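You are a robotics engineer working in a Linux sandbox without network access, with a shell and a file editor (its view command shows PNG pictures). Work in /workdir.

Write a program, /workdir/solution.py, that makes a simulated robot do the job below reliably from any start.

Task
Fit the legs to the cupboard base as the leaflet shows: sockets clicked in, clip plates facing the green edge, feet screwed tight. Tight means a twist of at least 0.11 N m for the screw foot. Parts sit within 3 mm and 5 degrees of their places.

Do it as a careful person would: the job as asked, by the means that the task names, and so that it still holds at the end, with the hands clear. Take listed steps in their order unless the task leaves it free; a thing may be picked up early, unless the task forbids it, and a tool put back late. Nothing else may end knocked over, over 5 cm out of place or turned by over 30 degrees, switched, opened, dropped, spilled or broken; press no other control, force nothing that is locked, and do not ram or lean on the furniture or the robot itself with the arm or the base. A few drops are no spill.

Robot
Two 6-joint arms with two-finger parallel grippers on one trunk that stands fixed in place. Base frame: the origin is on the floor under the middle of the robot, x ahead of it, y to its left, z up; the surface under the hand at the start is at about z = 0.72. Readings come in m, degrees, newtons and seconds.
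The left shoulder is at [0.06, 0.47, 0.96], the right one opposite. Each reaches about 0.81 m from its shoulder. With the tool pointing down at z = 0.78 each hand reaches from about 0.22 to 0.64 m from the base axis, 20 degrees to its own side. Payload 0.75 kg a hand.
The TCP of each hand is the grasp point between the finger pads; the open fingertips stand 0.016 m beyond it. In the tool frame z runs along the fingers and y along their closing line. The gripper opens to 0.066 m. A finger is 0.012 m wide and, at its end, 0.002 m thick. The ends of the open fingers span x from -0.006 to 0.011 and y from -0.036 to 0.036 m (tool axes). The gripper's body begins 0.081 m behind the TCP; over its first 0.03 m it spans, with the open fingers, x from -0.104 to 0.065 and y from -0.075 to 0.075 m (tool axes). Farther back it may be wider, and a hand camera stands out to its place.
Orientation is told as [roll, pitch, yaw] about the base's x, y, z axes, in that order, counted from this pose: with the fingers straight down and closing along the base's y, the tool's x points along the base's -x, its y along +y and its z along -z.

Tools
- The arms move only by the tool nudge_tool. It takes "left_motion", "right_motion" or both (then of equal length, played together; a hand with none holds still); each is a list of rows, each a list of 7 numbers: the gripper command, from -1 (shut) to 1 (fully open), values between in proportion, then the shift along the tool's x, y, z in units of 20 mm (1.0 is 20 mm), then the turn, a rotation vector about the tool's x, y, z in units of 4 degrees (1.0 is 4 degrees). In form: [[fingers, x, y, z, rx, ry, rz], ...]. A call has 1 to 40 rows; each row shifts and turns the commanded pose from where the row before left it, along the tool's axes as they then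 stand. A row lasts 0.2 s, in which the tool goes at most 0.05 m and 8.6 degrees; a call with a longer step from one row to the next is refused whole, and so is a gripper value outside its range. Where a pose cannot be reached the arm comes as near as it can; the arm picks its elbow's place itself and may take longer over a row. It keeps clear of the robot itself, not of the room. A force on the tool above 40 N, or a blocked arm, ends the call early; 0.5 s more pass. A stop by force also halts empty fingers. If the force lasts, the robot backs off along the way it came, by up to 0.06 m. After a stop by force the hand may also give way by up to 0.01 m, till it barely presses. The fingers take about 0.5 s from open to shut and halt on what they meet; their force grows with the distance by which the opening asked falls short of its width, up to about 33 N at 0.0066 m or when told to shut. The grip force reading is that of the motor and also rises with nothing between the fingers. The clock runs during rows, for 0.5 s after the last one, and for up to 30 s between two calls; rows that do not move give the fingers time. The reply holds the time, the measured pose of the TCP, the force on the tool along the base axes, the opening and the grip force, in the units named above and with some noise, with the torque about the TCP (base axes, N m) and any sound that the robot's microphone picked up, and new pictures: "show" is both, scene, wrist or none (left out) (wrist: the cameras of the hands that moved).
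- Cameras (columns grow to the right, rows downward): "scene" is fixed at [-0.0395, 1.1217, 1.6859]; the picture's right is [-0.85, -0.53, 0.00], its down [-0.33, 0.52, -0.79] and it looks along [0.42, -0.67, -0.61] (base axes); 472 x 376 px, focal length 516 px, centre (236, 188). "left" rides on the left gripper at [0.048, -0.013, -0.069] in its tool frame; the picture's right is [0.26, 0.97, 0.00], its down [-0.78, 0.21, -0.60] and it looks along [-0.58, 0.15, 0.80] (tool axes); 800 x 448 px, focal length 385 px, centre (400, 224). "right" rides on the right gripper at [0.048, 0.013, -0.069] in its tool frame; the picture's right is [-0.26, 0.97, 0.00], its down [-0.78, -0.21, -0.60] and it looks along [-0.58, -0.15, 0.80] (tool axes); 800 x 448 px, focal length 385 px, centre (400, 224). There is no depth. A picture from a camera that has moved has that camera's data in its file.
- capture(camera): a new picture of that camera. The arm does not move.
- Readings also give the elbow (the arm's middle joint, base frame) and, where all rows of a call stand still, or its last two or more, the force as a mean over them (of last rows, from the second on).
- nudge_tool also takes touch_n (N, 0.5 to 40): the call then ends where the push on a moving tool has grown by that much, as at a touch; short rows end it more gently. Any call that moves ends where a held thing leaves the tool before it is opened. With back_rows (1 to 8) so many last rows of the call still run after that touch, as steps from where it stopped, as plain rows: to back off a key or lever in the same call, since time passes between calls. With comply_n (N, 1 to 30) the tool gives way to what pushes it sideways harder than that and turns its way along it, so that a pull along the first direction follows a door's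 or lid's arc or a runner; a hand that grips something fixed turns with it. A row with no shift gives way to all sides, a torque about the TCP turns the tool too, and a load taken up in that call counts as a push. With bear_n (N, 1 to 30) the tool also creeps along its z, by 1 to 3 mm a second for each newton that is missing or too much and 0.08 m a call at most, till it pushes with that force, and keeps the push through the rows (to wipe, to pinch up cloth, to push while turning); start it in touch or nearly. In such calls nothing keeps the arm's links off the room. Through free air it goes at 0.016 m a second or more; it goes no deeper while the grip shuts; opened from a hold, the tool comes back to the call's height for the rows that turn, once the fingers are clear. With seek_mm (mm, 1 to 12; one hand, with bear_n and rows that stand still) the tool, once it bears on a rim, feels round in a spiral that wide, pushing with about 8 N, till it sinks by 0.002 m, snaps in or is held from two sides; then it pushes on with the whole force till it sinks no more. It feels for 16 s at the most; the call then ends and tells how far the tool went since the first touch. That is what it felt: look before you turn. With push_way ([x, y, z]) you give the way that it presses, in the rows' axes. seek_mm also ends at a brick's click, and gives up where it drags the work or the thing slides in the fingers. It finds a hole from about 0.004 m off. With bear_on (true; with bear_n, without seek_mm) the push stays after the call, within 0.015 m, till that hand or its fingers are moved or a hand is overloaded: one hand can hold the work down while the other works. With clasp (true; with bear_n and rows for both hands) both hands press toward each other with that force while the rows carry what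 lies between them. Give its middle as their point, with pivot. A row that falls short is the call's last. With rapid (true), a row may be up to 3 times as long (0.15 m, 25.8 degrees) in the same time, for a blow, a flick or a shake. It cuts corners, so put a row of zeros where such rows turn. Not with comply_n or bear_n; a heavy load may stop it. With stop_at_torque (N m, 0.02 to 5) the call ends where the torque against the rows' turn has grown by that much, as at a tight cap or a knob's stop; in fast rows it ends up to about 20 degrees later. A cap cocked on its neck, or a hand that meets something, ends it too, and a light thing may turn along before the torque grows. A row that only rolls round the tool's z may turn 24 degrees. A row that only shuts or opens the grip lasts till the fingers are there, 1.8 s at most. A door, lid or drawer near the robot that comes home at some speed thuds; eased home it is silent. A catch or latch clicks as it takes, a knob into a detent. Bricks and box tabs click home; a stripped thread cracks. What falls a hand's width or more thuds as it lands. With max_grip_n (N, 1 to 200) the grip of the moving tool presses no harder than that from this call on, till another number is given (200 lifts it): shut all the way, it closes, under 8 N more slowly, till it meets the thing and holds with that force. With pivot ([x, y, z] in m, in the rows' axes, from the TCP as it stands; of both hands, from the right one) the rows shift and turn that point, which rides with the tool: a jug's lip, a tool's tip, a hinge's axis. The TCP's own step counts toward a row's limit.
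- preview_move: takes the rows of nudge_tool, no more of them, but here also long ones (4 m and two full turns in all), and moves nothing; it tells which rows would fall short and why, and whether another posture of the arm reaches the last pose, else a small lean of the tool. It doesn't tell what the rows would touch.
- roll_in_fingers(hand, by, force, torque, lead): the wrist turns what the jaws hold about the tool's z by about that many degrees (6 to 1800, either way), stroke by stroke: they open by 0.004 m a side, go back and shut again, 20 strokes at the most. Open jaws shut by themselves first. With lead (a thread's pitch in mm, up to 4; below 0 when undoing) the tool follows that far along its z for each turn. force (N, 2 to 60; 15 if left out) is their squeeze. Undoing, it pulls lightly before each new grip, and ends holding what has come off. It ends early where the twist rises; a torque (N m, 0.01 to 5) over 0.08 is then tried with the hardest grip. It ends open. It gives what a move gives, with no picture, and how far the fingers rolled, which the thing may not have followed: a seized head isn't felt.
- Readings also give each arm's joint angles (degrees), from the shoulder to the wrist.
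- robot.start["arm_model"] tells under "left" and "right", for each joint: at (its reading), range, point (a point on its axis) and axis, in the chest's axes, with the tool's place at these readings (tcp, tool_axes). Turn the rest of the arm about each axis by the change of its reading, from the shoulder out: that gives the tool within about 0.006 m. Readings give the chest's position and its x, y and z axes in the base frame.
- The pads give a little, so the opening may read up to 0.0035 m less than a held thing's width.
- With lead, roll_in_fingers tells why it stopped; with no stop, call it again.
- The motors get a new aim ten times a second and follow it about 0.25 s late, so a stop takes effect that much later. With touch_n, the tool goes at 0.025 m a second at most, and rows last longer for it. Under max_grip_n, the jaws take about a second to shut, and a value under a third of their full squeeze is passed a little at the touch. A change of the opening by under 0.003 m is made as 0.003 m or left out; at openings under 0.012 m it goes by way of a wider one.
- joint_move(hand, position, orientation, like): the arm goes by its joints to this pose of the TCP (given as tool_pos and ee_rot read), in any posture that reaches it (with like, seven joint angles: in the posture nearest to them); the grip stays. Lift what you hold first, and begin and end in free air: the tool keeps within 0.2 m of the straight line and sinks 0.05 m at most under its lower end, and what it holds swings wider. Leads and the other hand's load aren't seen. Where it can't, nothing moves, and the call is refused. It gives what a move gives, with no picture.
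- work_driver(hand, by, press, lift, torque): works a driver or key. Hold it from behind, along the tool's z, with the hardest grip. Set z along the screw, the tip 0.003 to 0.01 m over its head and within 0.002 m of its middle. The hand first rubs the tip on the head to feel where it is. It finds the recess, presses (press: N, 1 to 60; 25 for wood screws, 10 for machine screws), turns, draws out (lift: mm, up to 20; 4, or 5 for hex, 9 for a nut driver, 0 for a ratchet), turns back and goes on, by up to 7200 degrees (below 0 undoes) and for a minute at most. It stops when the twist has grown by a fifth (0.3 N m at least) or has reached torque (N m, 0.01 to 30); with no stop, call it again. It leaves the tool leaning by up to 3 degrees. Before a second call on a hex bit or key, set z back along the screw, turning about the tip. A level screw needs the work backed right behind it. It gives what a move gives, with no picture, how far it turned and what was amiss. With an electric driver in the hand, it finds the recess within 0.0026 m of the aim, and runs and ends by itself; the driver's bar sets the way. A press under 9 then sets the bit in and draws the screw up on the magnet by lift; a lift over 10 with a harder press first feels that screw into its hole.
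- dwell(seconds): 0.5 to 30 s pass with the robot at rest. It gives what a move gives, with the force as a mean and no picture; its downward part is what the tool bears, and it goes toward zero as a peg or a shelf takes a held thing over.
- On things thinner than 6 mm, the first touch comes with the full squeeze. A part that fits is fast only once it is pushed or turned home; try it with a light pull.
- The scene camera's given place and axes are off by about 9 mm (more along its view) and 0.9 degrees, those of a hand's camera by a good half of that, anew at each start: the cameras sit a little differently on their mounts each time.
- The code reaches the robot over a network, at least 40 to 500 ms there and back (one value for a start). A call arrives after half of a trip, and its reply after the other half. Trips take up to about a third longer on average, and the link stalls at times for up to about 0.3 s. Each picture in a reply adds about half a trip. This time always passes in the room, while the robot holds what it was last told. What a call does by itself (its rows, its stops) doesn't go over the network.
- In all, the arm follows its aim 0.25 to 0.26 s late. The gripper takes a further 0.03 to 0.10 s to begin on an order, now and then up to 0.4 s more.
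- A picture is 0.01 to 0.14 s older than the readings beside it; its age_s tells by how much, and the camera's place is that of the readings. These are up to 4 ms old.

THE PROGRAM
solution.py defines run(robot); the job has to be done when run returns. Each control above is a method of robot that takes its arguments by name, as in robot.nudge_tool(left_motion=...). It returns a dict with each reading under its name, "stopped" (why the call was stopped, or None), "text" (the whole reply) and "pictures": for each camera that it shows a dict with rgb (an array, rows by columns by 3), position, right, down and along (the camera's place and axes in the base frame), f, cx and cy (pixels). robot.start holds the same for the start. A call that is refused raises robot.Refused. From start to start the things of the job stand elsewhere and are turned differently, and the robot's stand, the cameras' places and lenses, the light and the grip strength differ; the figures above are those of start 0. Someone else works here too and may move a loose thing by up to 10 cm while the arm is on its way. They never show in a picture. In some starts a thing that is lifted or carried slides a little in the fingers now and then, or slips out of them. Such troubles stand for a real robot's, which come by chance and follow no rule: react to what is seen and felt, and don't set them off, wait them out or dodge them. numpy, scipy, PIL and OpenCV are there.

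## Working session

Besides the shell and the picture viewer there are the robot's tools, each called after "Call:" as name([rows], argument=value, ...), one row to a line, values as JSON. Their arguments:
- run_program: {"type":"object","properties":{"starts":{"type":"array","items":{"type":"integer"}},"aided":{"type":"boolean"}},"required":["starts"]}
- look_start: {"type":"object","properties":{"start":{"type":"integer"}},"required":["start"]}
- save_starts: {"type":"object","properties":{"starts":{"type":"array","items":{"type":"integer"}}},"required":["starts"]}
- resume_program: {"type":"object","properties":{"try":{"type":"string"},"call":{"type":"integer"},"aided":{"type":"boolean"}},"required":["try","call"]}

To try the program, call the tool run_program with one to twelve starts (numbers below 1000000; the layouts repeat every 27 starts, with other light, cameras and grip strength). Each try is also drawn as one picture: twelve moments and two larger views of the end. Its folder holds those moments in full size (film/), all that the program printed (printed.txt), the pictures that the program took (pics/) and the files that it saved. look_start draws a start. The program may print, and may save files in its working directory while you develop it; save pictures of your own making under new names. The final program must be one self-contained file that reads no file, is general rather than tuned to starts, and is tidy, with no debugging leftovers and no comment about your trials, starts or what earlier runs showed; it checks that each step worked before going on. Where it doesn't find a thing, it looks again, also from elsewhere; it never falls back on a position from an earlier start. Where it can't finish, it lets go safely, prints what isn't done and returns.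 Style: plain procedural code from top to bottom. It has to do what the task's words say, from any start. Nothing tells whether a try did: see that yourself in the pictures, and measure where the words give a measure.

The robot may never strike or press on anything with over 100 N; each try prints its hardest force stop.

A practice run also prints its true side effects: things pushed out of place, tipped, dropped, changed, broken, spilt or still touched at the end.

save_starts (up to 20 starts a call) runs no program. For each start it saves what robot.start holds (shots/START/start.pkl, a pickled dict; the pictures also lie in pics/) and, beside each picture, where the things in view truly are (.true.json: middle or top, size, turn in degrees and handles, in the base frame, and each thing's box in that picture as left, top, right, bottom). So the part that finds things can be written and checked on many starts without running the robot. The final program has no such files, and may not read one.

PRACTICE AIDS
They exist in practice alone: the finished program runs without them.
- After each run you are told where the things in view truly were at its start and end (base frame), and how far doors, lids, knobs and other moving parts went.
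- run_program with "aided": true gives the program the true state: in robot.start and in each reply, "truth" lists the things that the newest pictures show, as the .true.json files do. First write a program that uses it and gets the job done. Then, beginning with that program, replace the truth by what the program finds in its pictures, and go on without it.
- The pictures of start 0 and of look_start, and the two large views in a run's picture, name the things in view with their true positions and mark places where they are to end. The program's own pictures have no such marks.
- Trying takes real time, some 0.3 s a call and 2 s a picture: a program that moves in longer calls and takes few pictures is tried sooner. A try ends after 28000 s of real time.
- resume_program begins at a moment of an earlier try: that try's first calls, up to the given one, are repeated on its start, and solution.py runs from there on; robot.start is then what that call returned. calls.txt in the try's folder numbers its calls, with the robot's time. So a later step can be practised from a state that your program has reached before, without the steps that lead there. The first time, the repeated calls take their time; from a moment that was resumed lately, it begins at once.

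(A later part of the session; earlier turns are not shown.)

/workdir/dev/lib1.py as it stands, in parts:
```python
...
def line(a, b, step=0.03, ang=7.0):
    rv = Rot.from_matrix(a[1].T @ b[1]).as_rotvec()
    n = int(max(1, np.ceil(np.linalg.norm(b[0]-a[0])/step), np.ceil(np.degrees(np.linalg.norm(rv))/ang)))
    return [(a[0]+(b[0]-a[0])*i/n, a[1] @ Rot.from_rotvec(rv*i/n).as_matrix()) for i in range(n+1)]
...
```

View /workdir/pics/m1.png

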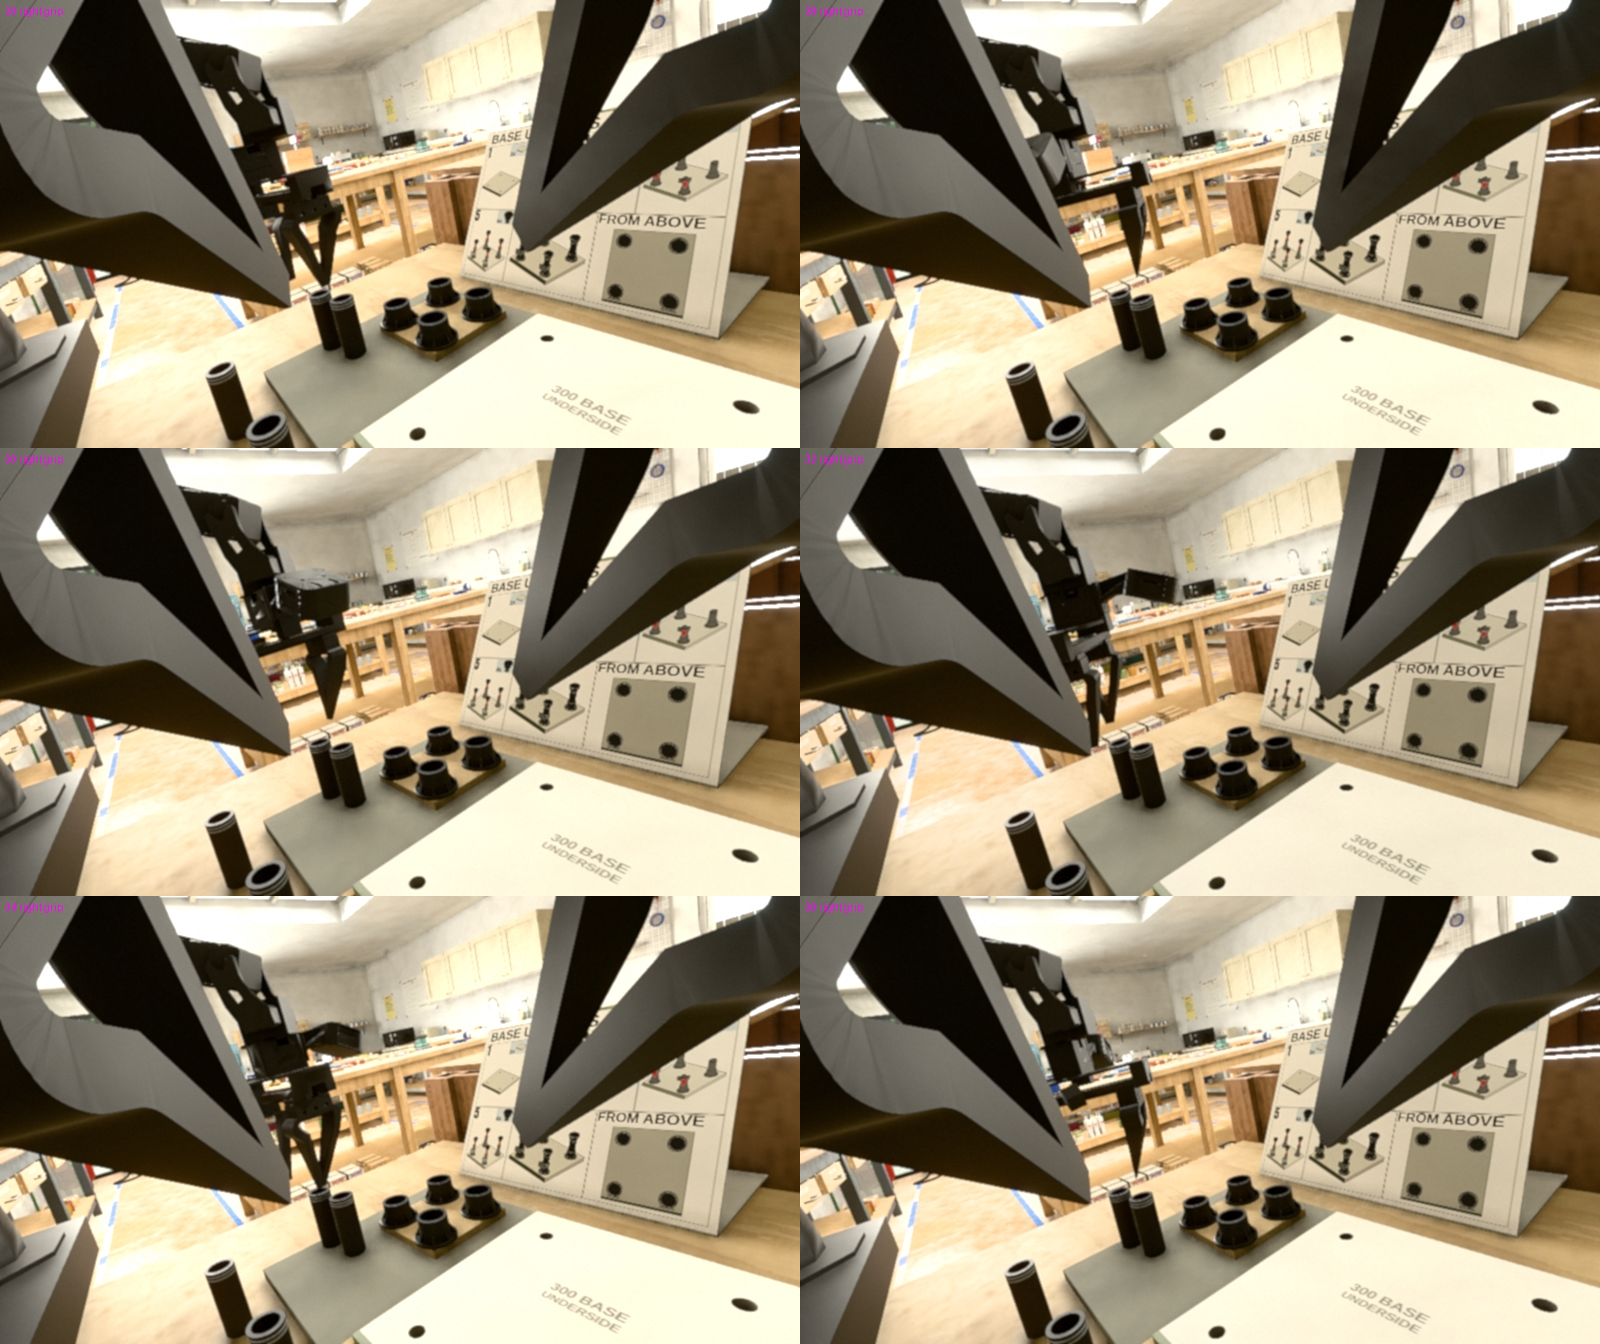

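```bash
mkdir -p /workdir/src; cd /workdir; cat > src/a_math.py <<'EOF'
"""Fit four legs to a cupboard base: sockets, tubes, plinth clips and screw feet, in the leaflet's order.

All places are told in the panel's frame: x from the green edge to the back, y to the left, z up from the floor.
Poses are 4 x 4 matrices, lengths are in metres and angles in radians.
"""
import cv2
import numpy as np
from scipy.spatial.transform import Rotation

cv2.setNumThreads(1)
MM = 0.001
DEG = np.pi / 180
HANDS = ("left", "right")
OTHER = {"left": "right", "right": "left"}


# ---------------------------------------------------------------- poses

def pose(rotation=None, place=(0, 0, 0)):
    T = np.eye(4)
    if rotation is not None:
        T[:3, :3] = rotation
    T[:3, 3] = place
    return T


def shift(x=0.0, y=0.0, z=0.0):
    return pose(None, (x, y, z))


def turn_z(angle):
    c, s = np.cos(angle), np.sin(angle)
    return np.array([[c, -s, 0, 0], [s, c, 0, 0], [0, 0, 1, 0], [0, 0, 0, 1.0]])


def turn_y(angle):
    c, s = np.cos(angle), np.sin(angle)
    return np.array([[c, 0, s, 0], [0, 1, 0, 0], [-s, 0, c, 0], [0, 0, 0, 1.0]])


def inverse(T):
    return pose(T[:3, :3].T, -T[:3, 3] @ T[:3, :3])


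def moved(T, points):
    return np.asarray(points) @ T[:3, :3].T + T[:3, 3]


def from_step(step):
    """The pose of a shift and a rotation vector."""
    return pose(cv2.Rodrigues(np.array(step[3:6], float))[0], step[:3])


def to_step(T):
    return np.r_[T[:3, 3], Rotation.from_matrix(T[:3, :3]).as_rotvec()]


def length(vector):
    return float(np.linalg.norm(vector))


def wrapped(angle):
    return (angle + np.pi) % (2 * np.pi) - np.pi


def heading(vector):
    return float(np.arctan2(vector[1], vector[0]))


def lean(T):
    """How far the z axis of a pose is from upright."""
    return float(np.arccos(np.clip(T[2, 2], -1, 1)))


def between(A, B, share):
    return A @ from_step(to_step(inverse(A) @ B) * share)


# ---------------------------------------------------------------- the arms' geometry

UPPER_ARM = np.array([0.05955, 0.0, 0.3])
FOREARM = 0.3
WRIST_TO_TCP = 0.1997
SHOULDERS = {"left": np.array([0.06, 0.47, 0.96]), "right": np.array([0.06, -0.47, 0.96])}
FINGERS_DOWN = turn_y(np.pi)


def forward(q):
    """The tool's pose, seen from the shoulder."""
    return (turn_z(q[0]) @ turn_y(q[1]) @ shift(*UPPER_ARM) @ turn_y(q[2]) @ shift(z=FOREARM)
            @ turn_z(q[3]) @ turn_y(q[4]) @ turn_z(q[5]) @ shift(z=WRIST_TO_TCP))


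def backward(T):
    """The joint angles for a tool pose seen from the shoulder; the elbow is straight where it is too far."""
    wrist = T[:3, 3] - T[:3, 2] * WRIST_TO_TCP
    upper, bent = length(UPPER_ARM), np.arctan2(UPPER_ARM[0], UPPER_ARM[2])
    elbow = np.arccos(np.clip((wrist @ wrist - upper ** 2 - FOREARM ** 2) / (2 * upper * FOREARM), -1, 1))
    waist = heading(wrist)
    shoulder = (np.arctan2(np.hypot(wrist[0], wrist[1]), wrist[2]) - bent
                - np.arctan2(FOREARM * np.sin(elbow), upper + FOREARM * np.cos(elbow)))
    rest = (turn_z(waist) @ turn_y(shoulder + elbow + bent)).T[:3, :3] @ T[:3, :3]
    return np.array([waist, shoulder, elbow + bent, np.arctan2(rest[1, 2], rest[0, 2]),
                     np.arccos(np.clip(rest[2, 2], -1, 1)), np.arctan2(rest[2, 1], -rest[2, 0])])


def weight_on(q):
    """About what torque the arm's own weight puts on each joint."""
    pitch = q[1] + q[2]
    wrist = 0.8 * (np.sin(pitch) * np.cos(q[4]) + np.cos(pitch) * np.sin(q[4]) * np.cos(q[3]))
    elbow = 3.75 * np.sin(pitch) + wrist
    return np.array([0, 6.2 * np.sin(q[1] + 0.2) + elbow, elbow, 0, wrist, 0])


def aimed(toward, tilt):
    """Fingers that lean from straight down by tilt toward a heading, and close along a level line."""
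    return turn_z(toward) @ turn_y(-tilt) @ FINGERS_DOWN


def read_joints(reply, hand):
    rotation = Rotation.from_euler("xyz", reply[hand + "_ee_rot"], degrees=True).as_matrix()
    return backward(pose(rotation, np.array(reply[hand + "_tool_pos"]) - SHOULDERS[hand]) @ FINGERS_DOWN)


def picture_pose(picture):
    u, _, v = np.linalg.svd(np.array([picture["right"], picture["down"], picture["along"]], float).T)
    return pose(u @ v, picture["position"])


# An arm's model: six joint offsets, the shoulder's place, the camera's shift and turn, and the sag of three joints.

def true_tool(model, q):
    sag = np.array([0, model[15], model[16], 0, model[17], 0])
    return shift(*model[6:9]) @ forward(q + model[:6] + sag * weight_on(q))


def true_camera(model, mount, q):
    return true_tool(model, q) @ mount @ from_step(model[9:15])


def joints_for(model, tool):
    q = backward(shift(*-model[6:9]) @ tool) - model[:6]
    return q - np.array([0, model[15], model[16], 0, model[17], 0]) * weight_on(q)

EOF
cat > src/c_see.py <<'EOF'

# ---------------------------------------------------------------- fitting outlines to pictures

def new_view(picture, camera):
    rgb = np.asarray(picture["rgb"])
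    smooth = cv2.GaussianBlur(rgb.astype(np.float32), (0, 0), 0.8)
    return {"rgb": smooth, "grey": smooth.mean(axis=2), "blue": np.ascontiguousarray(smooth[..., 2]),
            "camera": camera, "f": picture["f"], "centre": np.array([picture["cx"], picture["cy"]]) - 0.5,
            "hidden": np.zeros(rgb.shape[:2], np.uint8)}


def pixels(view, points):
    """Pixels of points that are given in the camera's frame."""
    return view["centre"] + view["f"] * points[..., :2] / np.maximum(points[..., 2:], 0.004)


def sample(image, at):
    at = np.asarray(at, np.float32)
    flat = at.reshape(-1, 2)
    flat = np.vstack([flat, np.zeros((-len(flat) % 256 or 256, 2), np.float32)]).reshape(-1, 256, 2)
    values = cv2.remap(image, flat, None, cv2.INTER_LINEAR, borderMode=cv2.BORDER_REPLICATE)
    return values.reshape((-1,) + image.shape[2:])[:at.size // 2].reshape(at.shape[:-1] + image.shape[2:])


def inside(view, at, margin=4):
    rows, columns = view["grey"].shape
    return ((at[..., 0] > margin) & (at[..., 0] < columns - 1 - margin)
            & (at[..., 1] > margin) & (at[..., 1] < rows - 1 - margin))


def paint(view, T, pieces, mask=None):
    """The pixels that the convex pieces of a thing at T cover."""
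    mask = np.zeros_like(view["hidden"]) if mask is None else mask
    seen = inverse(view["camera"]) @ T
    for piece in pieces:
        points = moved(seen, piece)
        if points[:, 2].max() > 0.01:
            corners = cv2.convexHull(np.round(pixels(view, points) * 4).astype(np.int32))
            cv2.fillConvexPoly(mask, corners, 255, shift=2)
    return mask


def along_edges(view, seen, starts, ends):
    """Points along edges a few pixels apart, with the picture's direction to the right of each edge."""
    a, b = moved(seen, starts), moved(seen, ends)
    spans = np.linalg.norm(pixels(view, b) - pixels(view, a), axis=1)
    reached = np.cumsum(np.clip(spans, 0, 900))
    marks = np.arange(1.5, reached[-1], 3.0)
    edge = np.searchsorted(reached, marks)
    share = ((reached[edge] - marks) / np.clip(spans[edge], 1e-6, 900))[:, None]
    points = ends[edge] + share * (starts[edge] - ends[edge])
    here = moved(seen, points)
    run = pixels(view, here + 0.01 * (b - a)[edge]) - pixels(view, here)
    run /= np.linalg.norm(run, axis=1, keepdims=True) + 1e-12
    ahead = here[:, 2] > 0.015
    return points[ahead], np.c_[-run[:, 1], run[:, 0]][ahead]


def silhouette(view, T, pieces):
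    """Points on the outline of a thing, with the outward direction in the picture."""
    seen = inverse(view["camera"]) @ T
    starts, ends = [], []
    for piece in pieces:
        hull = cv2.convexHull(pixels(view, moved(seen, piece)).astype(np.float32), clockwise=True, returnPoints=False)[:, 0]
        starts.append(piece[hull])
        ends.append(piece[np.roll(hull, -1)])
    points, outward = along_edges(view, seen, np.vstack(starts), np.vstack(ends))
    free = sample(paint(view, T, pieces), pixels(view, moved(seen, points)) + 2.0 * outward) < 100
    return points[free], outward[free]


def loop_edges(view, T, loop):
    """Points along a loop that runs anticlockwise round a face, with the direction away from that face."""
    return along_edges(view, inverse(view["camera"]) @ T, loop, np.roll(loop, -1, axis=0))


def find_edges(image, at, outward, sense, reach):
    """Search across each point for an edge; sense 1 is bright outside, -1 dark outside, 0 either."""
    steps = np.arange(-reach - 3, reach + 3.1, 0.5)
    values = sample(image, at[:, None] + steps[None, :, None] * outward[:, None])
    rise = values[:, 3:] - values[:, :-3]
    rise = np.where(sense[:, None] == 0, np.abs(rise), rise * sense[:, None])
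    middle = steps[3:] - 0.75
    best = 2 + np.argmax((rise * np.exp(-0.5 * (middle / (reach + 1.0)) ** 2))[:, 2:-2], axis=1)
    index = np.arange(len(at))
    a, b, c = rise[index, best - 1], rise[index, best], rise[index, best + 1]
    offset = middle[best] + 0.5 * np.clip(0.5 * (a - c) / np.minimum(a - 2 * b + c, -1e-6), -1, 1)
    return offset, np.where((b >= a) & (b >= c), b, 0)


def fit(views, A, B, outline, spread, reaches, channel="grey"):
    """Move a thing at A @ B by a small step between the two, till its outline lies on the pictures' edges.

    outline(view, T) gives points, their outward directions and the sense of each edge; spread is the step's
    covariance beforehand. Returned are the pose, the step, what the pictures alone say of it, and how many
    outline points were in sight and on an edge.
    """
    step, prior = np.zeros(6), np.linalg.inv(spread)
    known, told, on_edge, in_sight = np.zeros((6, 6)), np.zeros(6), 0, 0
    for reach in reaches:
        slopes, offsets, in_sight = [], [], 0
        frame = A @ from_step(step)
        for view in views:
            points, outward, sense = outline(view, frame @ B)
            seen = inverse(view["camera"]) @ frame
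            local = moved(B, points)
            here = moved(seen, local)
            at = pixels(view, here)
            keep = inside(view, at) & (sample(view["hidden"], at) == 0)
            if not keep.any():
                continue
            in_sight += int(keep.sum())
            offset, strength = find_edges(view[channel], at[keep], outward[keep], sense[keep], reach)
            good = (strength > 4) & (sample(view["hidden"], at[keep] + offset[:, None] * outward[keep]) == 0)
            here, normal, local = here[keep][good], outward[keep][good], local[keep][good]
            pull = np.c_[normal, -(normal * here[:, :2]).sum(axis=1) / here[:, 2]] * view["f"] / here[:, 2:]
            pull = pull @ seen[:3, :3]
            slopes.append(np.c_[pull, np.cross(local, pull)])
            offsets.append(offset[good])
        if not slopes:
            break
        J, r = np.vstack(slopes), np.concatenate(offsets)
        change = np.zeros(6)
        for scale in np.array([1.0, 0.6, 0.35, 0.2, 0.2]) * (reach + 1.0):
            weights = 1 / (1 + ((r - J @ change) / scale) ** 2) ** 2 / max(1.5, 0.6 * reach) ** 2
            known, told = J.T @ (J * weights[:, None]), J.T @ (weights * r)
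            change = np.linalg.solve(known + prior, told - prior @ step)
        on_edge = int((np.abs(r - J @ change) < 1.0).sum())
        told = told + known @ step
        step = to_step(from_step(step) @ from_step(change))
    return {"pose": A @ from_step(step) @ B, "step": step, "known": known, "told": told,
            "on_edge": on_edge, "in_sight": in_sight, "share": on_edge / max(in_sight, 1)}


def spread_of(shifts, turns):
    return np.diag(np.r_[np.ones(3) * shifts, np.ones(3) * turns] ** 2)


def panel_outline(view, T):
    edges = [loop_edges(view, T, PANEL_FACE)] + [loop_edges(view, T, hole) for hole in HOLE_RIMS]
    points, outward = (np.vstack(column) for column in zip(*edges))
    return points, outward, -np.ones(len(points))

EOF
cat > src/b_shapes.py <<'EOF'

# ---------------------------------------------------------------- the kit's shapes

def ring(radius, z, count=40, centre=(0, 0)):
    angles = np.arange(count) * 2 * np.pi / count
    return np.c_[centre[0] + radius * np.cos(angles), centre[1] + radius * np.sin(angles), np.full(count, z)]


def drum(radius, low, high, top_radius=None):
    return np.vstack([ring(radius, low), ring(top_radius or radius, high)])


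def block(xs, ys, zs):
    return np.array([(x, y, z) for x in xs for y in ys for z in zs], float)


TABLE_Z, BOARD_Z, PANEL_Z = 0.72, 0.738, 0.756
PANEL_FACE = np.array([(-0.132, -0.132, PANEL_Z), (0.14, -0.132, PANEL_Z), (0.14, 0.132, PANEL_Z), (-0.132, 0.132, PANEL_Z)])
HOLES = [np.array([x, y, PANEL_Z]) for x in (0.096, -0.096) for y in (-0.088, 0.088)]
HOLE_RIMS = [ring(0.0078, PANEL_Z, 24, hole)[::-1] for hole in HOLES]

EOF
cat > dev/dv.py <<'EOF'
import sys, glob, pickle, json, time
_src = ''.join(open(f).read() for f in sorted(glob.glob('/workdir/src/[a-w]_*.py')))
exec(compile(_src, 'src', 'exec'))
from scipy.optimize import least_squares
np.set_printoptions(suppress=True, linewidth=220, precision=3)
def read_tool(l, h): return shift(*SHOULDERS[h]) @ forward(read_joints(l, h))
def draw(view, at, col, im=None):
    im = np.clip(view['rgb'],0,255).astype('uint8').copy() if im is None else im
    for u in at:
        if abs(u).max() < 3000: cv2.circle(im, tuple(np.round(u*8).astype(int)), 5, col, -1, cv2.LINE_AA, 3)
    return im
def sheet(ims, cols=2, f='/workdir/pics/m1.png', flip=True, scale=1):
    ims = [i[::-1, ::-1] if flip else i for i in ims]
    H = max(i.shape[0] for i in ims); W = max(i.shape[1] for i in ims)
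    out = np.zeros((H*((len(ims)+cols-1)//cols), W*cols, 3), 'uint8')
    for k, i in enumerate(ims): out[k//cols*H:k//cols*H+i.shape[0], k%cols*W:k%cols*W+i.shape[1]] = i
    if scale != 1: out = cv2.resize(out, None, fx=scale, fy=scale, interpolation=cv2.INTER_AREA if scale < 1 else cv2.INTER_CUBIC)
    cv2.imwrite(f, out[..., ::-1])
def offline_cal(L, h, yb, tags=('panel',)):
    """calibrate one arm from logged pictures, the panel's place being known"""
    mount = np.mean([to_step(inverse(read_tool(l, h)) @ picture_pose(l['pictures'][h])) for l in L if h in l['pictures']], axis=0); mount = from_step(mount)
    m0 = np.zeros(18); m0[6:9] = SHOULDERS[h] - [0.54, yb, 0]
    sig = np.r_[np.full(6, .06), .003, .003, .002, np.full(3, .005), np.full(3, .01), np.full(3, .001)]
    m = m0.copy(); obs = []
    for rep in range(2):
      obs = []
      for l in L:
        if l.get('tag') not in tags or h not in l['pictures']: continue
        q = read_joints(l, h); best = None
        for a, b in ([(0, 0)] if (obs or rep) else [(a, b) for a in (-4, 0, 4) for b in (-4, 0, 4)]):
            C = true_camera(m, mount, q) @ from_step([0, 0, 0, a*DEG, b*DEG, 0]); v = new_view(l['pictures'][h], C)
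            v['hidden'] = cv2.dilate((v['rgb'].max(2) < 0).astype('uint8'), np.ones((5, 5)))
            f = fit([v], C, inverse(C), panel_outline, spread_of(.01, .05), (24, 16, 10, 6, 3, 2, 2) if not rep else (6, 3, 2, 2))
            if best is None or f['on_edge'] > best['on_edge']: best = f; best['C'] = inverse(f['pose']) @ C
        if best['on_edge'] < 120: continue
        W = np.linalg.cholesky(np.linalg.inv(np.linalg.inv(best['known']+np.eye(6)) + spread_of(.0003, .0007))).T
        obs.append((q, best['C'], W))
        def res(x): return np.concatenate([W @ to_step(inverse(C) @ true_camera(x, mount, q)) for q, C, W in obs] + [(x-m0)/sig])
        if not rep: m = least_squares(res, m, x_scale=sig).x
      s = least_squares(res, m, x_scale=sig, loss='soft_l1'); m = s.x
    print(h, len(obs), 'chi', np.sqrt(np.mean(s.fun[:-18]**2)).round(2), np.degrees(m[:6]).round(1), ((m[6:12]-m0[6:12])*1e3).round(1), np.degrees(m[12:]).round(2))
    return m, mount
EOF
cat > dev/t6.py <<'EOF'
from dv import *
out={}
for name,yb in (('007_start3',-0.04),('006_start7',0.01),('005_start1',0.01),('006_start0',0.11),('006_start5',-0.09)):
    L=pickle.load(open(f'/workdir/runs/{name}/log.pkl','rb'))
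    for h in HANDS:
        out[name,h]=offline_cal(L,h,yb,('panel','g') if name=='007_start3' else ('panel',)); print(to_step(out[name,h][1])*[1e3,1e3,1e3,57.296,57.296,57.296])
pickle.dump(out,open('cal.pkl','wb'))
EOF
cd dev; time python3 t6.py
```

```text
left 9 chi 1.0 [-0.4 -0.2  0.2  1.  -2.2 -1.4] [-7.2 -0.5  1.2 -1.9 -0.7 -7.8] [ 0.2   0.09  0.05 -0.    0.01 -0.01]
[ 47.096 -12.356 -69.393 -31.181 -24.028  72.43 ]Traceback (most recent call last):
  File "/workdir/dev/t6.py", line 6, in <module>
    out[name,h]=offline_cal(L,h,yb,('panel','g') if name=='007_start3' else ('panel',)); print(to_step(out[name,h][1])*[1e3,1e3,1e3,57.296,57.296,57.296])
                ~~~~~~~~~~~^^^^^^^^^^^^^^^^^^^^^^^^^^^^^^^^^^^^^^^^^^^^^^^^^^^^^^^^^^^^
  File "/workdir/dev/dv.py", line 21, in offline_cal
    mount = np.mean([to_step(inverse(read_tool(l, h)) @ picture_pose(l['pictures'][h])) for l in L if h in l['pictures']], axis=0); mount = from_step(mount)
                                     ~~~~~~~~~^^^^^^
  File "/workdir/dev/dv.py", line 6, in read_tool
    def read_tool(l, h): return shift(*SHOULDERS[h]) @ forward(read_joints(l, h))
                                                               ~~~~~~~~~~~^^^^^^
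  File "src", line 121, in read_joints
KeyError: 'right_ee_rot'

real	0m1.722s
user	0m1.711s
sys	0m0.117s
```

```bash
cd /workdir; ls; ls src dev runs; wc -l src/* dev/*.py; cat src/a_math.py
```

```text
dev
pics
runs
shots
solution.py
src
start0
dev:
cal.pkl
dv.py
geo0.py
lib0.py
lib1.py
mont.py
plot.py
t1.py
t2.py
t3.py
t4.py
t5.py
t6.py

runs:
002_start1
004_start0
005_start1
006_start0
006_start5
006_start7
007_start3
007_start7

src:
a_math.py
b_shapes.py
c_see.py
  144 src/a_math.py
   21 src/b_shapes.py
  143 src/c_see.py
   42 dev/dv.py
   81 dev/geo0.py
   44 dev/lib0.py
   84 dev/lib1.py
   14 dev/mont.py
   17 dev/plot.py
   14 dev/t1.py
   13 dev/t2.py
   23 dev/t3.py
   31 dev/t4.py
   15 dev/t5.py
    7 dev/t6.py
  693 total
"""Fit four legs to a cupboard base: sockets, tubes, plinth clips and screw feet, in the leaflet's order.

All places are told in the panel's frame: x from the green edge to the back, y to the left, z up from the floor.
Poses are 4 x 4 matrices, lengths are in metres and angles in radians.
"""
import cv2
import numpy as np
from scipy.spatial.transform import Rotation

cv2.setNumThreads(1)
MM = 0.001
DEG = np.pi / 180
HANDS = ("left", "right")
OTHER = {"left": "right", "right": "left"}


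# ---------------------------------------------------------------- poses

def pose(rotation=None, place=(0, 0, 0)):
    T = np.eye(4)
    if rotation is not None:
        T[:3, :3] = rotation
    T[:3, 3] = place
    return T


def shift(x=0.0, y=0.0, z=0.0):
    return pose(None, (x, y, z))


def turn_z(angle):
    c, s = np.cos(angle), np.sin(angle)
    return np.array([[c, -s, 0, 0], [s, c, 0, 0], [0, 0, 1, 0], [0, 0, 0, 1.0]])


def turn_y(angle):
    c, s = np.cos(angle), np.sin(angle)
    return np.array([[c, 0, s, 0], [0, 1, 0, 0], [-s, 0, c, 0], [0, 0, 0, 1.0]])


def inverse(T):
    return pose(T[:3, :3].T, -T[:3, 3] @ T[:3, :3])


def moved(T, points):
    return np.asarray(points) @ T[:3, :3].T + T[:3, 3]


def from_step(step):
    """The pose of a shift and a rotation vector."""
    return pose(cv2.Rodrigues(np.array(step[3:6], float))[0], step[:3])


def to_step(T):
    return np.r_[T[:3, 3], Rotation.from_matrix(T[:3, :3]).as_rotvec()]


def length(vector):
    return float(np.linalg.norm(vector))


def wrapped(angle):
    return (angle + np.pi) % (2 * np.pi) - np.pi


def heading(vector):
    return float(np.arctan2(vector[1], vector[0]))


def lean(T):
    """How far the z axis of a pose is from upright."""
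    return float(np.arccos(np.clip(T[2, 2], -1, 1)))


def between(A, B, share):
    return A @ from_step(to_step(inverse(A) @ B) * share)


# ---------------------------------------------------------------- the arms' geometry

UPPER_ARM = np.array([0.05955, 0.0, 0.3])
FOREARM = 0.3
WRIST_TO_TCP = 0.1997
SHOULDERS = {"left": np.array([0.06, 0.47, 0.96]), "right": np.array([0.06, -0.47, 0.96])}
FINGERS_DOWN = turn_y(np.pi)


def forward(q):
    """The tool's pose, seen from the shoulder."""
    return (turn_z(q[0]) @ turn_y(q[1]) @ shift(*UPPER_ARM) @ turn_y(q[2]) @ shift(z=FOREARM)
            @ turn_z(q[3]) @ turn_y(q[4]) @ turn_z(q[5]) @ shift(z=WRIST_TO_TCP))


def backward(T):
    """The joint angles for a tool pose seen from the shoulder; the elbow is straight where it is too far."""
    wrist = T[:3, 3] - T[:3, 2] * WRIST_TO_TCP
    upper, bent = length(UPPER_ARM), np.arctan2(UPPER_ARM[0], UPPER_ARM[2])
    elbow = np.arccos(np.clip((wrist @ wrist - upper ** 2 - FOREARM ** 2) / (2 * upper * FOREARM), -1, 1))
    waist = heading(wrist)
    shoulder = (np.arctan2(np.hypot(wrist[0], wrist[1]), wrist[2]) - bent
                - np.arctan2(FOREARM * np.sin(elbow), upper + FOREARM * np.cos(elbow)))
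    rest = (turn_z(waist) @ turn_y(shoulder + elbow + bent)).T[:3, :3] @ T[:3, :3]
    return np.array([waist, shoulder, elbow + bent, np.arctan2(rest[1, 2], rest[0, 2]),
                     np.arccos(np.clip(rest[2, 2], -1, 1)), np.arctan2(rest[2, 1], -rest[2, 0])])


def weight_on(q):
    """About what torque the arm's own weight puts on each joint."""
    pitch = q[1] + q[2]
    wrist = 0.8 * (np.sin(pitch) * np.cos(q[4]) + np.cos(pitch) * np.sin(q[4]) * np.cos(q[3]))
    elbow = 3.75 * np.sin(pitch) + wrist
    return np.array([0, 6.2 * np.sin(q[1] + 0.2) + elbow, elbow, 0, wrist, 0])


def aimed(toward, tilt):
    """Fingers that lean from straight down by tilt toward a heading, and close along a level line."""
    return turn_z(toward) @ turn_y(-tilt) @ FINGERS_DOWN


def read_joints(reply, hand):
    rotation = Rotation.from_euler("xyz", reply[hand + "_ee_rot"], degrees=True).as_matrix()
    return backward(pose(rotation, np.array(reply[hand + "_tool_pos"]) - SHOULDERS[hand]) @ FINGERS_DOWN)


def picture_pose(picture):
    u, _, v = np.linalg.svd(np.array([picture["right"], picture["down"], picture["along"]], float).T)
    return pose(u @ v, picture["position"])


# An arm's model: six joint offsets, the shoulder's place, the camera's shift and turn, and the sag of three joints.

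def true_tool(model, q):
    sag = np.array([0, model[15], model[16], 0, model[17], 0])
    return shift(*model[6:9]) @ forward(q + model[:6] + sag * weight_on(q))


def true_camera(model, mount, q):
    return true_tool(model, q) @ mount @ from_step(model[9:15])


def joints_for(model, tool):
    q = backward(shift(*-model[6:9]) @ tool) - model[:6]
    return q - np.array([0, model[15], model[16], 0, model[17], 0]) * weight_on(q)
```

```bash
cd /workdir; cat src/b_shapes.py src/c_see.py
```

```text
# ---------------------------------------------------------------- the kit's shapes

def ring(radius, z, count=40, centre=(0, 0)):
    angles = np.arange(count) * 2 * np.pi / count
    return np.c_[centre[0] + radius * np.cos(angles), centre[1] + radius * np.sin(angles), np.full(count, z)]


def drum(radius, low, high, top_radius=None):
    return np.vstack([ring(radius, low), ring(top_radius or radius, high)])


def block(xs, ys, zs):
    return np.array([(x, y, z) for x in xs for y in ys for z in zs], float)


TABLE_Z, BOARD_Z, PANEL_Z = 0.72, 0.738, 0.756
PANEL_FACE = np.array([(-0.132, -0.132, PANEL_Z), (0.14, -0.132, PANEL_Z), (0.14, 0.132, PANEL_Z), (-0.132, 0.132, PANEL_Z)])
HOLES = [np.array([x, y, PANEL_Z]) for x in (0.096, -0.096) for y in (-0.088, 0.088)]
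HOLE_RIMS = [ring(0.0078, PANEL_Z, 24, hole)[::-1] for hole in HOLES]


# ---------------------------------------------------------------- fitting outlines to pictures

def new_view(picture, camera):
    rgb = np.asarray(picture["rgb"])
    smooth = cv2.GaussianBlur(rgb.astype(np.float32), (0, 0), 0.8)
    return {"rgb": smooth, "grey": smooth.mean(axis=2), "blue": np.ascontiguousarray(smooth[..., 2]),
            "camera": camera, "f": picture["f"], "centre": np.array([picture["cx"], picture["cy"]]) - 0.5,
            "hidden": np.zeros(rgb.shape[:2], np.uint8)}


def pixels(view, points):
    """Pixels of points that are given in the camera's frame."""
    return view["centre"] + view["f"] * points[..., :2] / np.maximum(points[..., 2:], 0.004)


def sample(image, at):
    at = np.asarray(at, np.float32)
    flat = at.reshape(-1, 2)
    flat = np.vstack([flat, np.zeros((-len(flat) % 256 or 256, 2), np.float32)]).reshape(-1, 256, 2)
    values = cv2.remap(image, flat, None, cv2.INTER_LINEAR, borderMode=cv2.BORDER_REPLICATE)
    return values.reshape((-1,) + image.shape[2:])[:at.size // 2].reshape(at.shape[:-1] + image.shape[2:])


def inside(view, at, margin=4):
    rows, columns = view["grey"].shape
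    return ((at[..., 0] > margin) & (at[..., 0] < columns - 1 - margin)
            & (at[..., 1] > margin) & (at[..., 1] < rows - 1 - margin))


def paint(view, T, pieces, mask=None):
    """The pixels that the convex pieces of a thing at T cover."""
    mask = np.zeros_like(view["hidden"]) if mask is None else mask
    seen = inverse(view["camera"]) @ T
    for piece in pieces:
        points = moved(seen, piece)
        if points[:, 2].max() > 0.01:
            corners = cv2.convexHull(np.round(pixels(view, points) * 4).astype(np.int32))
            cv2.fillConvexPoly(mask, corners, 255, shift=2)
    return mask


def along_edges(view, seen, starts, ends):
    """Points along edges a few pixels apart, with the picture's direction to the right of each edge."""
    a, b = moved(seen, starts), moved(seen, ends)
    spans = np.linalg.norm(pixels(view, b) - pixels(view, a), axis=1)
    reached = np.cumsum(np.clip(spans, 0, 900))
    marks = np.arange(1.5, reached[-1], 3.0)
    edge = np.searchsorted(reached, marks)
    share = ((reached[edge] - marks) / np.clip(spans[edge], 1e-6, 900))[:, None]
    points = ends[edge] + share * (starts[edge] - ends[edge])
    here = moved(seen, points)
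    run = pixels(view, here + 0.01 * (b - a)[edge]) - pixels(view, here)
    run /= np.linalg.norm(run, axis=1, keepdims=True) + 1e-12
    ahead = here[:, 2] > 0.015
    return points[ahead], np.c_[-run[:, 1], run[:, 0]][ahead]


def silhouette(view, T, pieces):
    """Points on the outline of a thing, with the outward direction in the picture."""
    seen = inverse(view["camera"]) @ T
    starts, ends = [], []
    for piece in pieces:
        hull = cv2.convexHull(pixels(view, moved(seen, piece)).astype(np.float32), clockwise=True, returnPoints=False)[:, 0]
        starts.append(piece[hull])
        ends.append(piece[np.roll(hull, -1)])
    points, outward = along_edges(view, seen, np.vstack(starts), np.vstack(ends))
    free = sample(paint(view, T, pieces), pixels(view, moved(seen, points)) + 2.0 * outward) < 100
    return points[free], outward[free]


def loop_edges(view, T, loop):
    """Points along a loop that runs anticlockwise round a face, with the direction away from that face."""
    return along_edges(view, inverse(view["camera"]) @ T, loop, np.roll(loop, -1, axis=0))


def find_edges(image, at, outward, sense, reach):
    """Search across each point for an edge; sense 1 is bright outside, -1 dark outside, 0 either."""
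    steps = np.arange(-reach - 3, reach + 3.1, 0.5)
    values = sample(image, at[:, None] + steps[None, :, None] * outward[:, None])
    rise = values[:, 3:] - values[:, :-3]
    rise = np.where(sense[:, None] == 0, np.abs(rise), rise * sense[:, None])
    middle = steps[3:] - 0.75
    best = 2 + np.argmax((rise * np.exp(-0.5 * (middle / (reach + 1.0)) ** 2))[:, 2:-2], axis=1)
    index = np.arange(len(at))
    a, b, c = rise[index, best - 1], rise[index, best], rise[index, best + 1]
    offset = middle[best] + 0.5 * np.clip(0.5 * (a - c) / np.minimum(a - 2 * b + c, -1e-6), -1, 1)
    return offset, np.where((b >= a) & (b >= c), b, 0)


def fit(views, A, B, outline, spread, reaches, channel="grey"):
    """Move a thing at A @ B by a small step between the two, till its outline lies on the pictures' edges.

    outline(view, T) gives points, their outward directions and the sense of each edge; spread is the step's
    covariance beforehand. Returned are the pose, the step, what the pictures alone say of it, and how many
    outline points were in sight and on an edge.
    """
    step, prior = np.zeros(6), np.linalg.inv(spread)
    known, told, on_edge, in_sight = np.zeros((6, 6)), np.zeros(6), 0, 0
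    for reach in reaches:
        slopes, offsets, in_sight = [], [], 0
        frame = A @ from_step(step)
        for view in views:
            points, outward, sense = outline(view, frame @ B)
            seen = inverse(view["camera"]) @ frame
            local = moved(B, points)
            here = moved(seen, local)
            at = pixels(view, here)
            keep = inside(view, at) & (sample(view["hidden"], at) == 0)
            if not keep.any():
                continue
            in_sight += int(keep.sum())
            offset, strength = find_edges(view[channel], at[keep], outward[keep], sense[keep], reach)
            good = (strength > 4) & (sample(view["hidden"], at[keep] + offset[:, None] * outward[keep]) == 0)
            here, normal, local = here[keep][good], outward[keep][good], local[keep][good]
            pull = np.c_[normal, -(normal * here[:, :2]).sum(axis=1) / here[:, 2]] * view["f"] / here[:, 2:]
            pull = pull @ seen[:3, :3]
            slopes.append(np.c_[pull, np.cross(local, pull)])
            offsets.append(offset[good])
        if not slopes:
            break
        J, r = np.vstack(slopes), np.concatenate(offsets)
        change = np.zeros(6)
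        for scale in np.array([1.0, 0.6, 0.35, 0.2, 0.2]) * (reach + 1.0):
            weights = 1 / (1 + ((r - J @ change) / scale) ** 2) ** 2 / max(1.5, 0.6 * reach) ** 2
            known, told = J.T @ (J * weights[:, None]), J.T @ (weights * r)
            change = np.linalg.solve(known + prior, told - prior @ step)
        on_edge = int((np.abs(r - J @ change) < 1.0).sum())
        told = told + known @ step
        step = to_step(from_step(step) @ from_step(change))
    return {"pose": A @ from_step(step) @ B, "step": step, "known": known, "told": told,
            "on_edge": on_edge, "in_sight": in_sight, "share": on_edge / max(in_sight, 1)}


def spread_of(shifts, turns):
    return np.diag(np.r_[np.ones(3) * shifts, np.ones(3) * turns] ** 2)


def panel_outline(view, T):
    edges = [loop_edges(view, T, PANEL_FACE)] + [loop_edges(view, T, hole) for hole in HOLE_RIMS]
    points, outward = (np.vstack(column) for column in zip(*edges))
    return points, outward, -np.ones(len(points))
```

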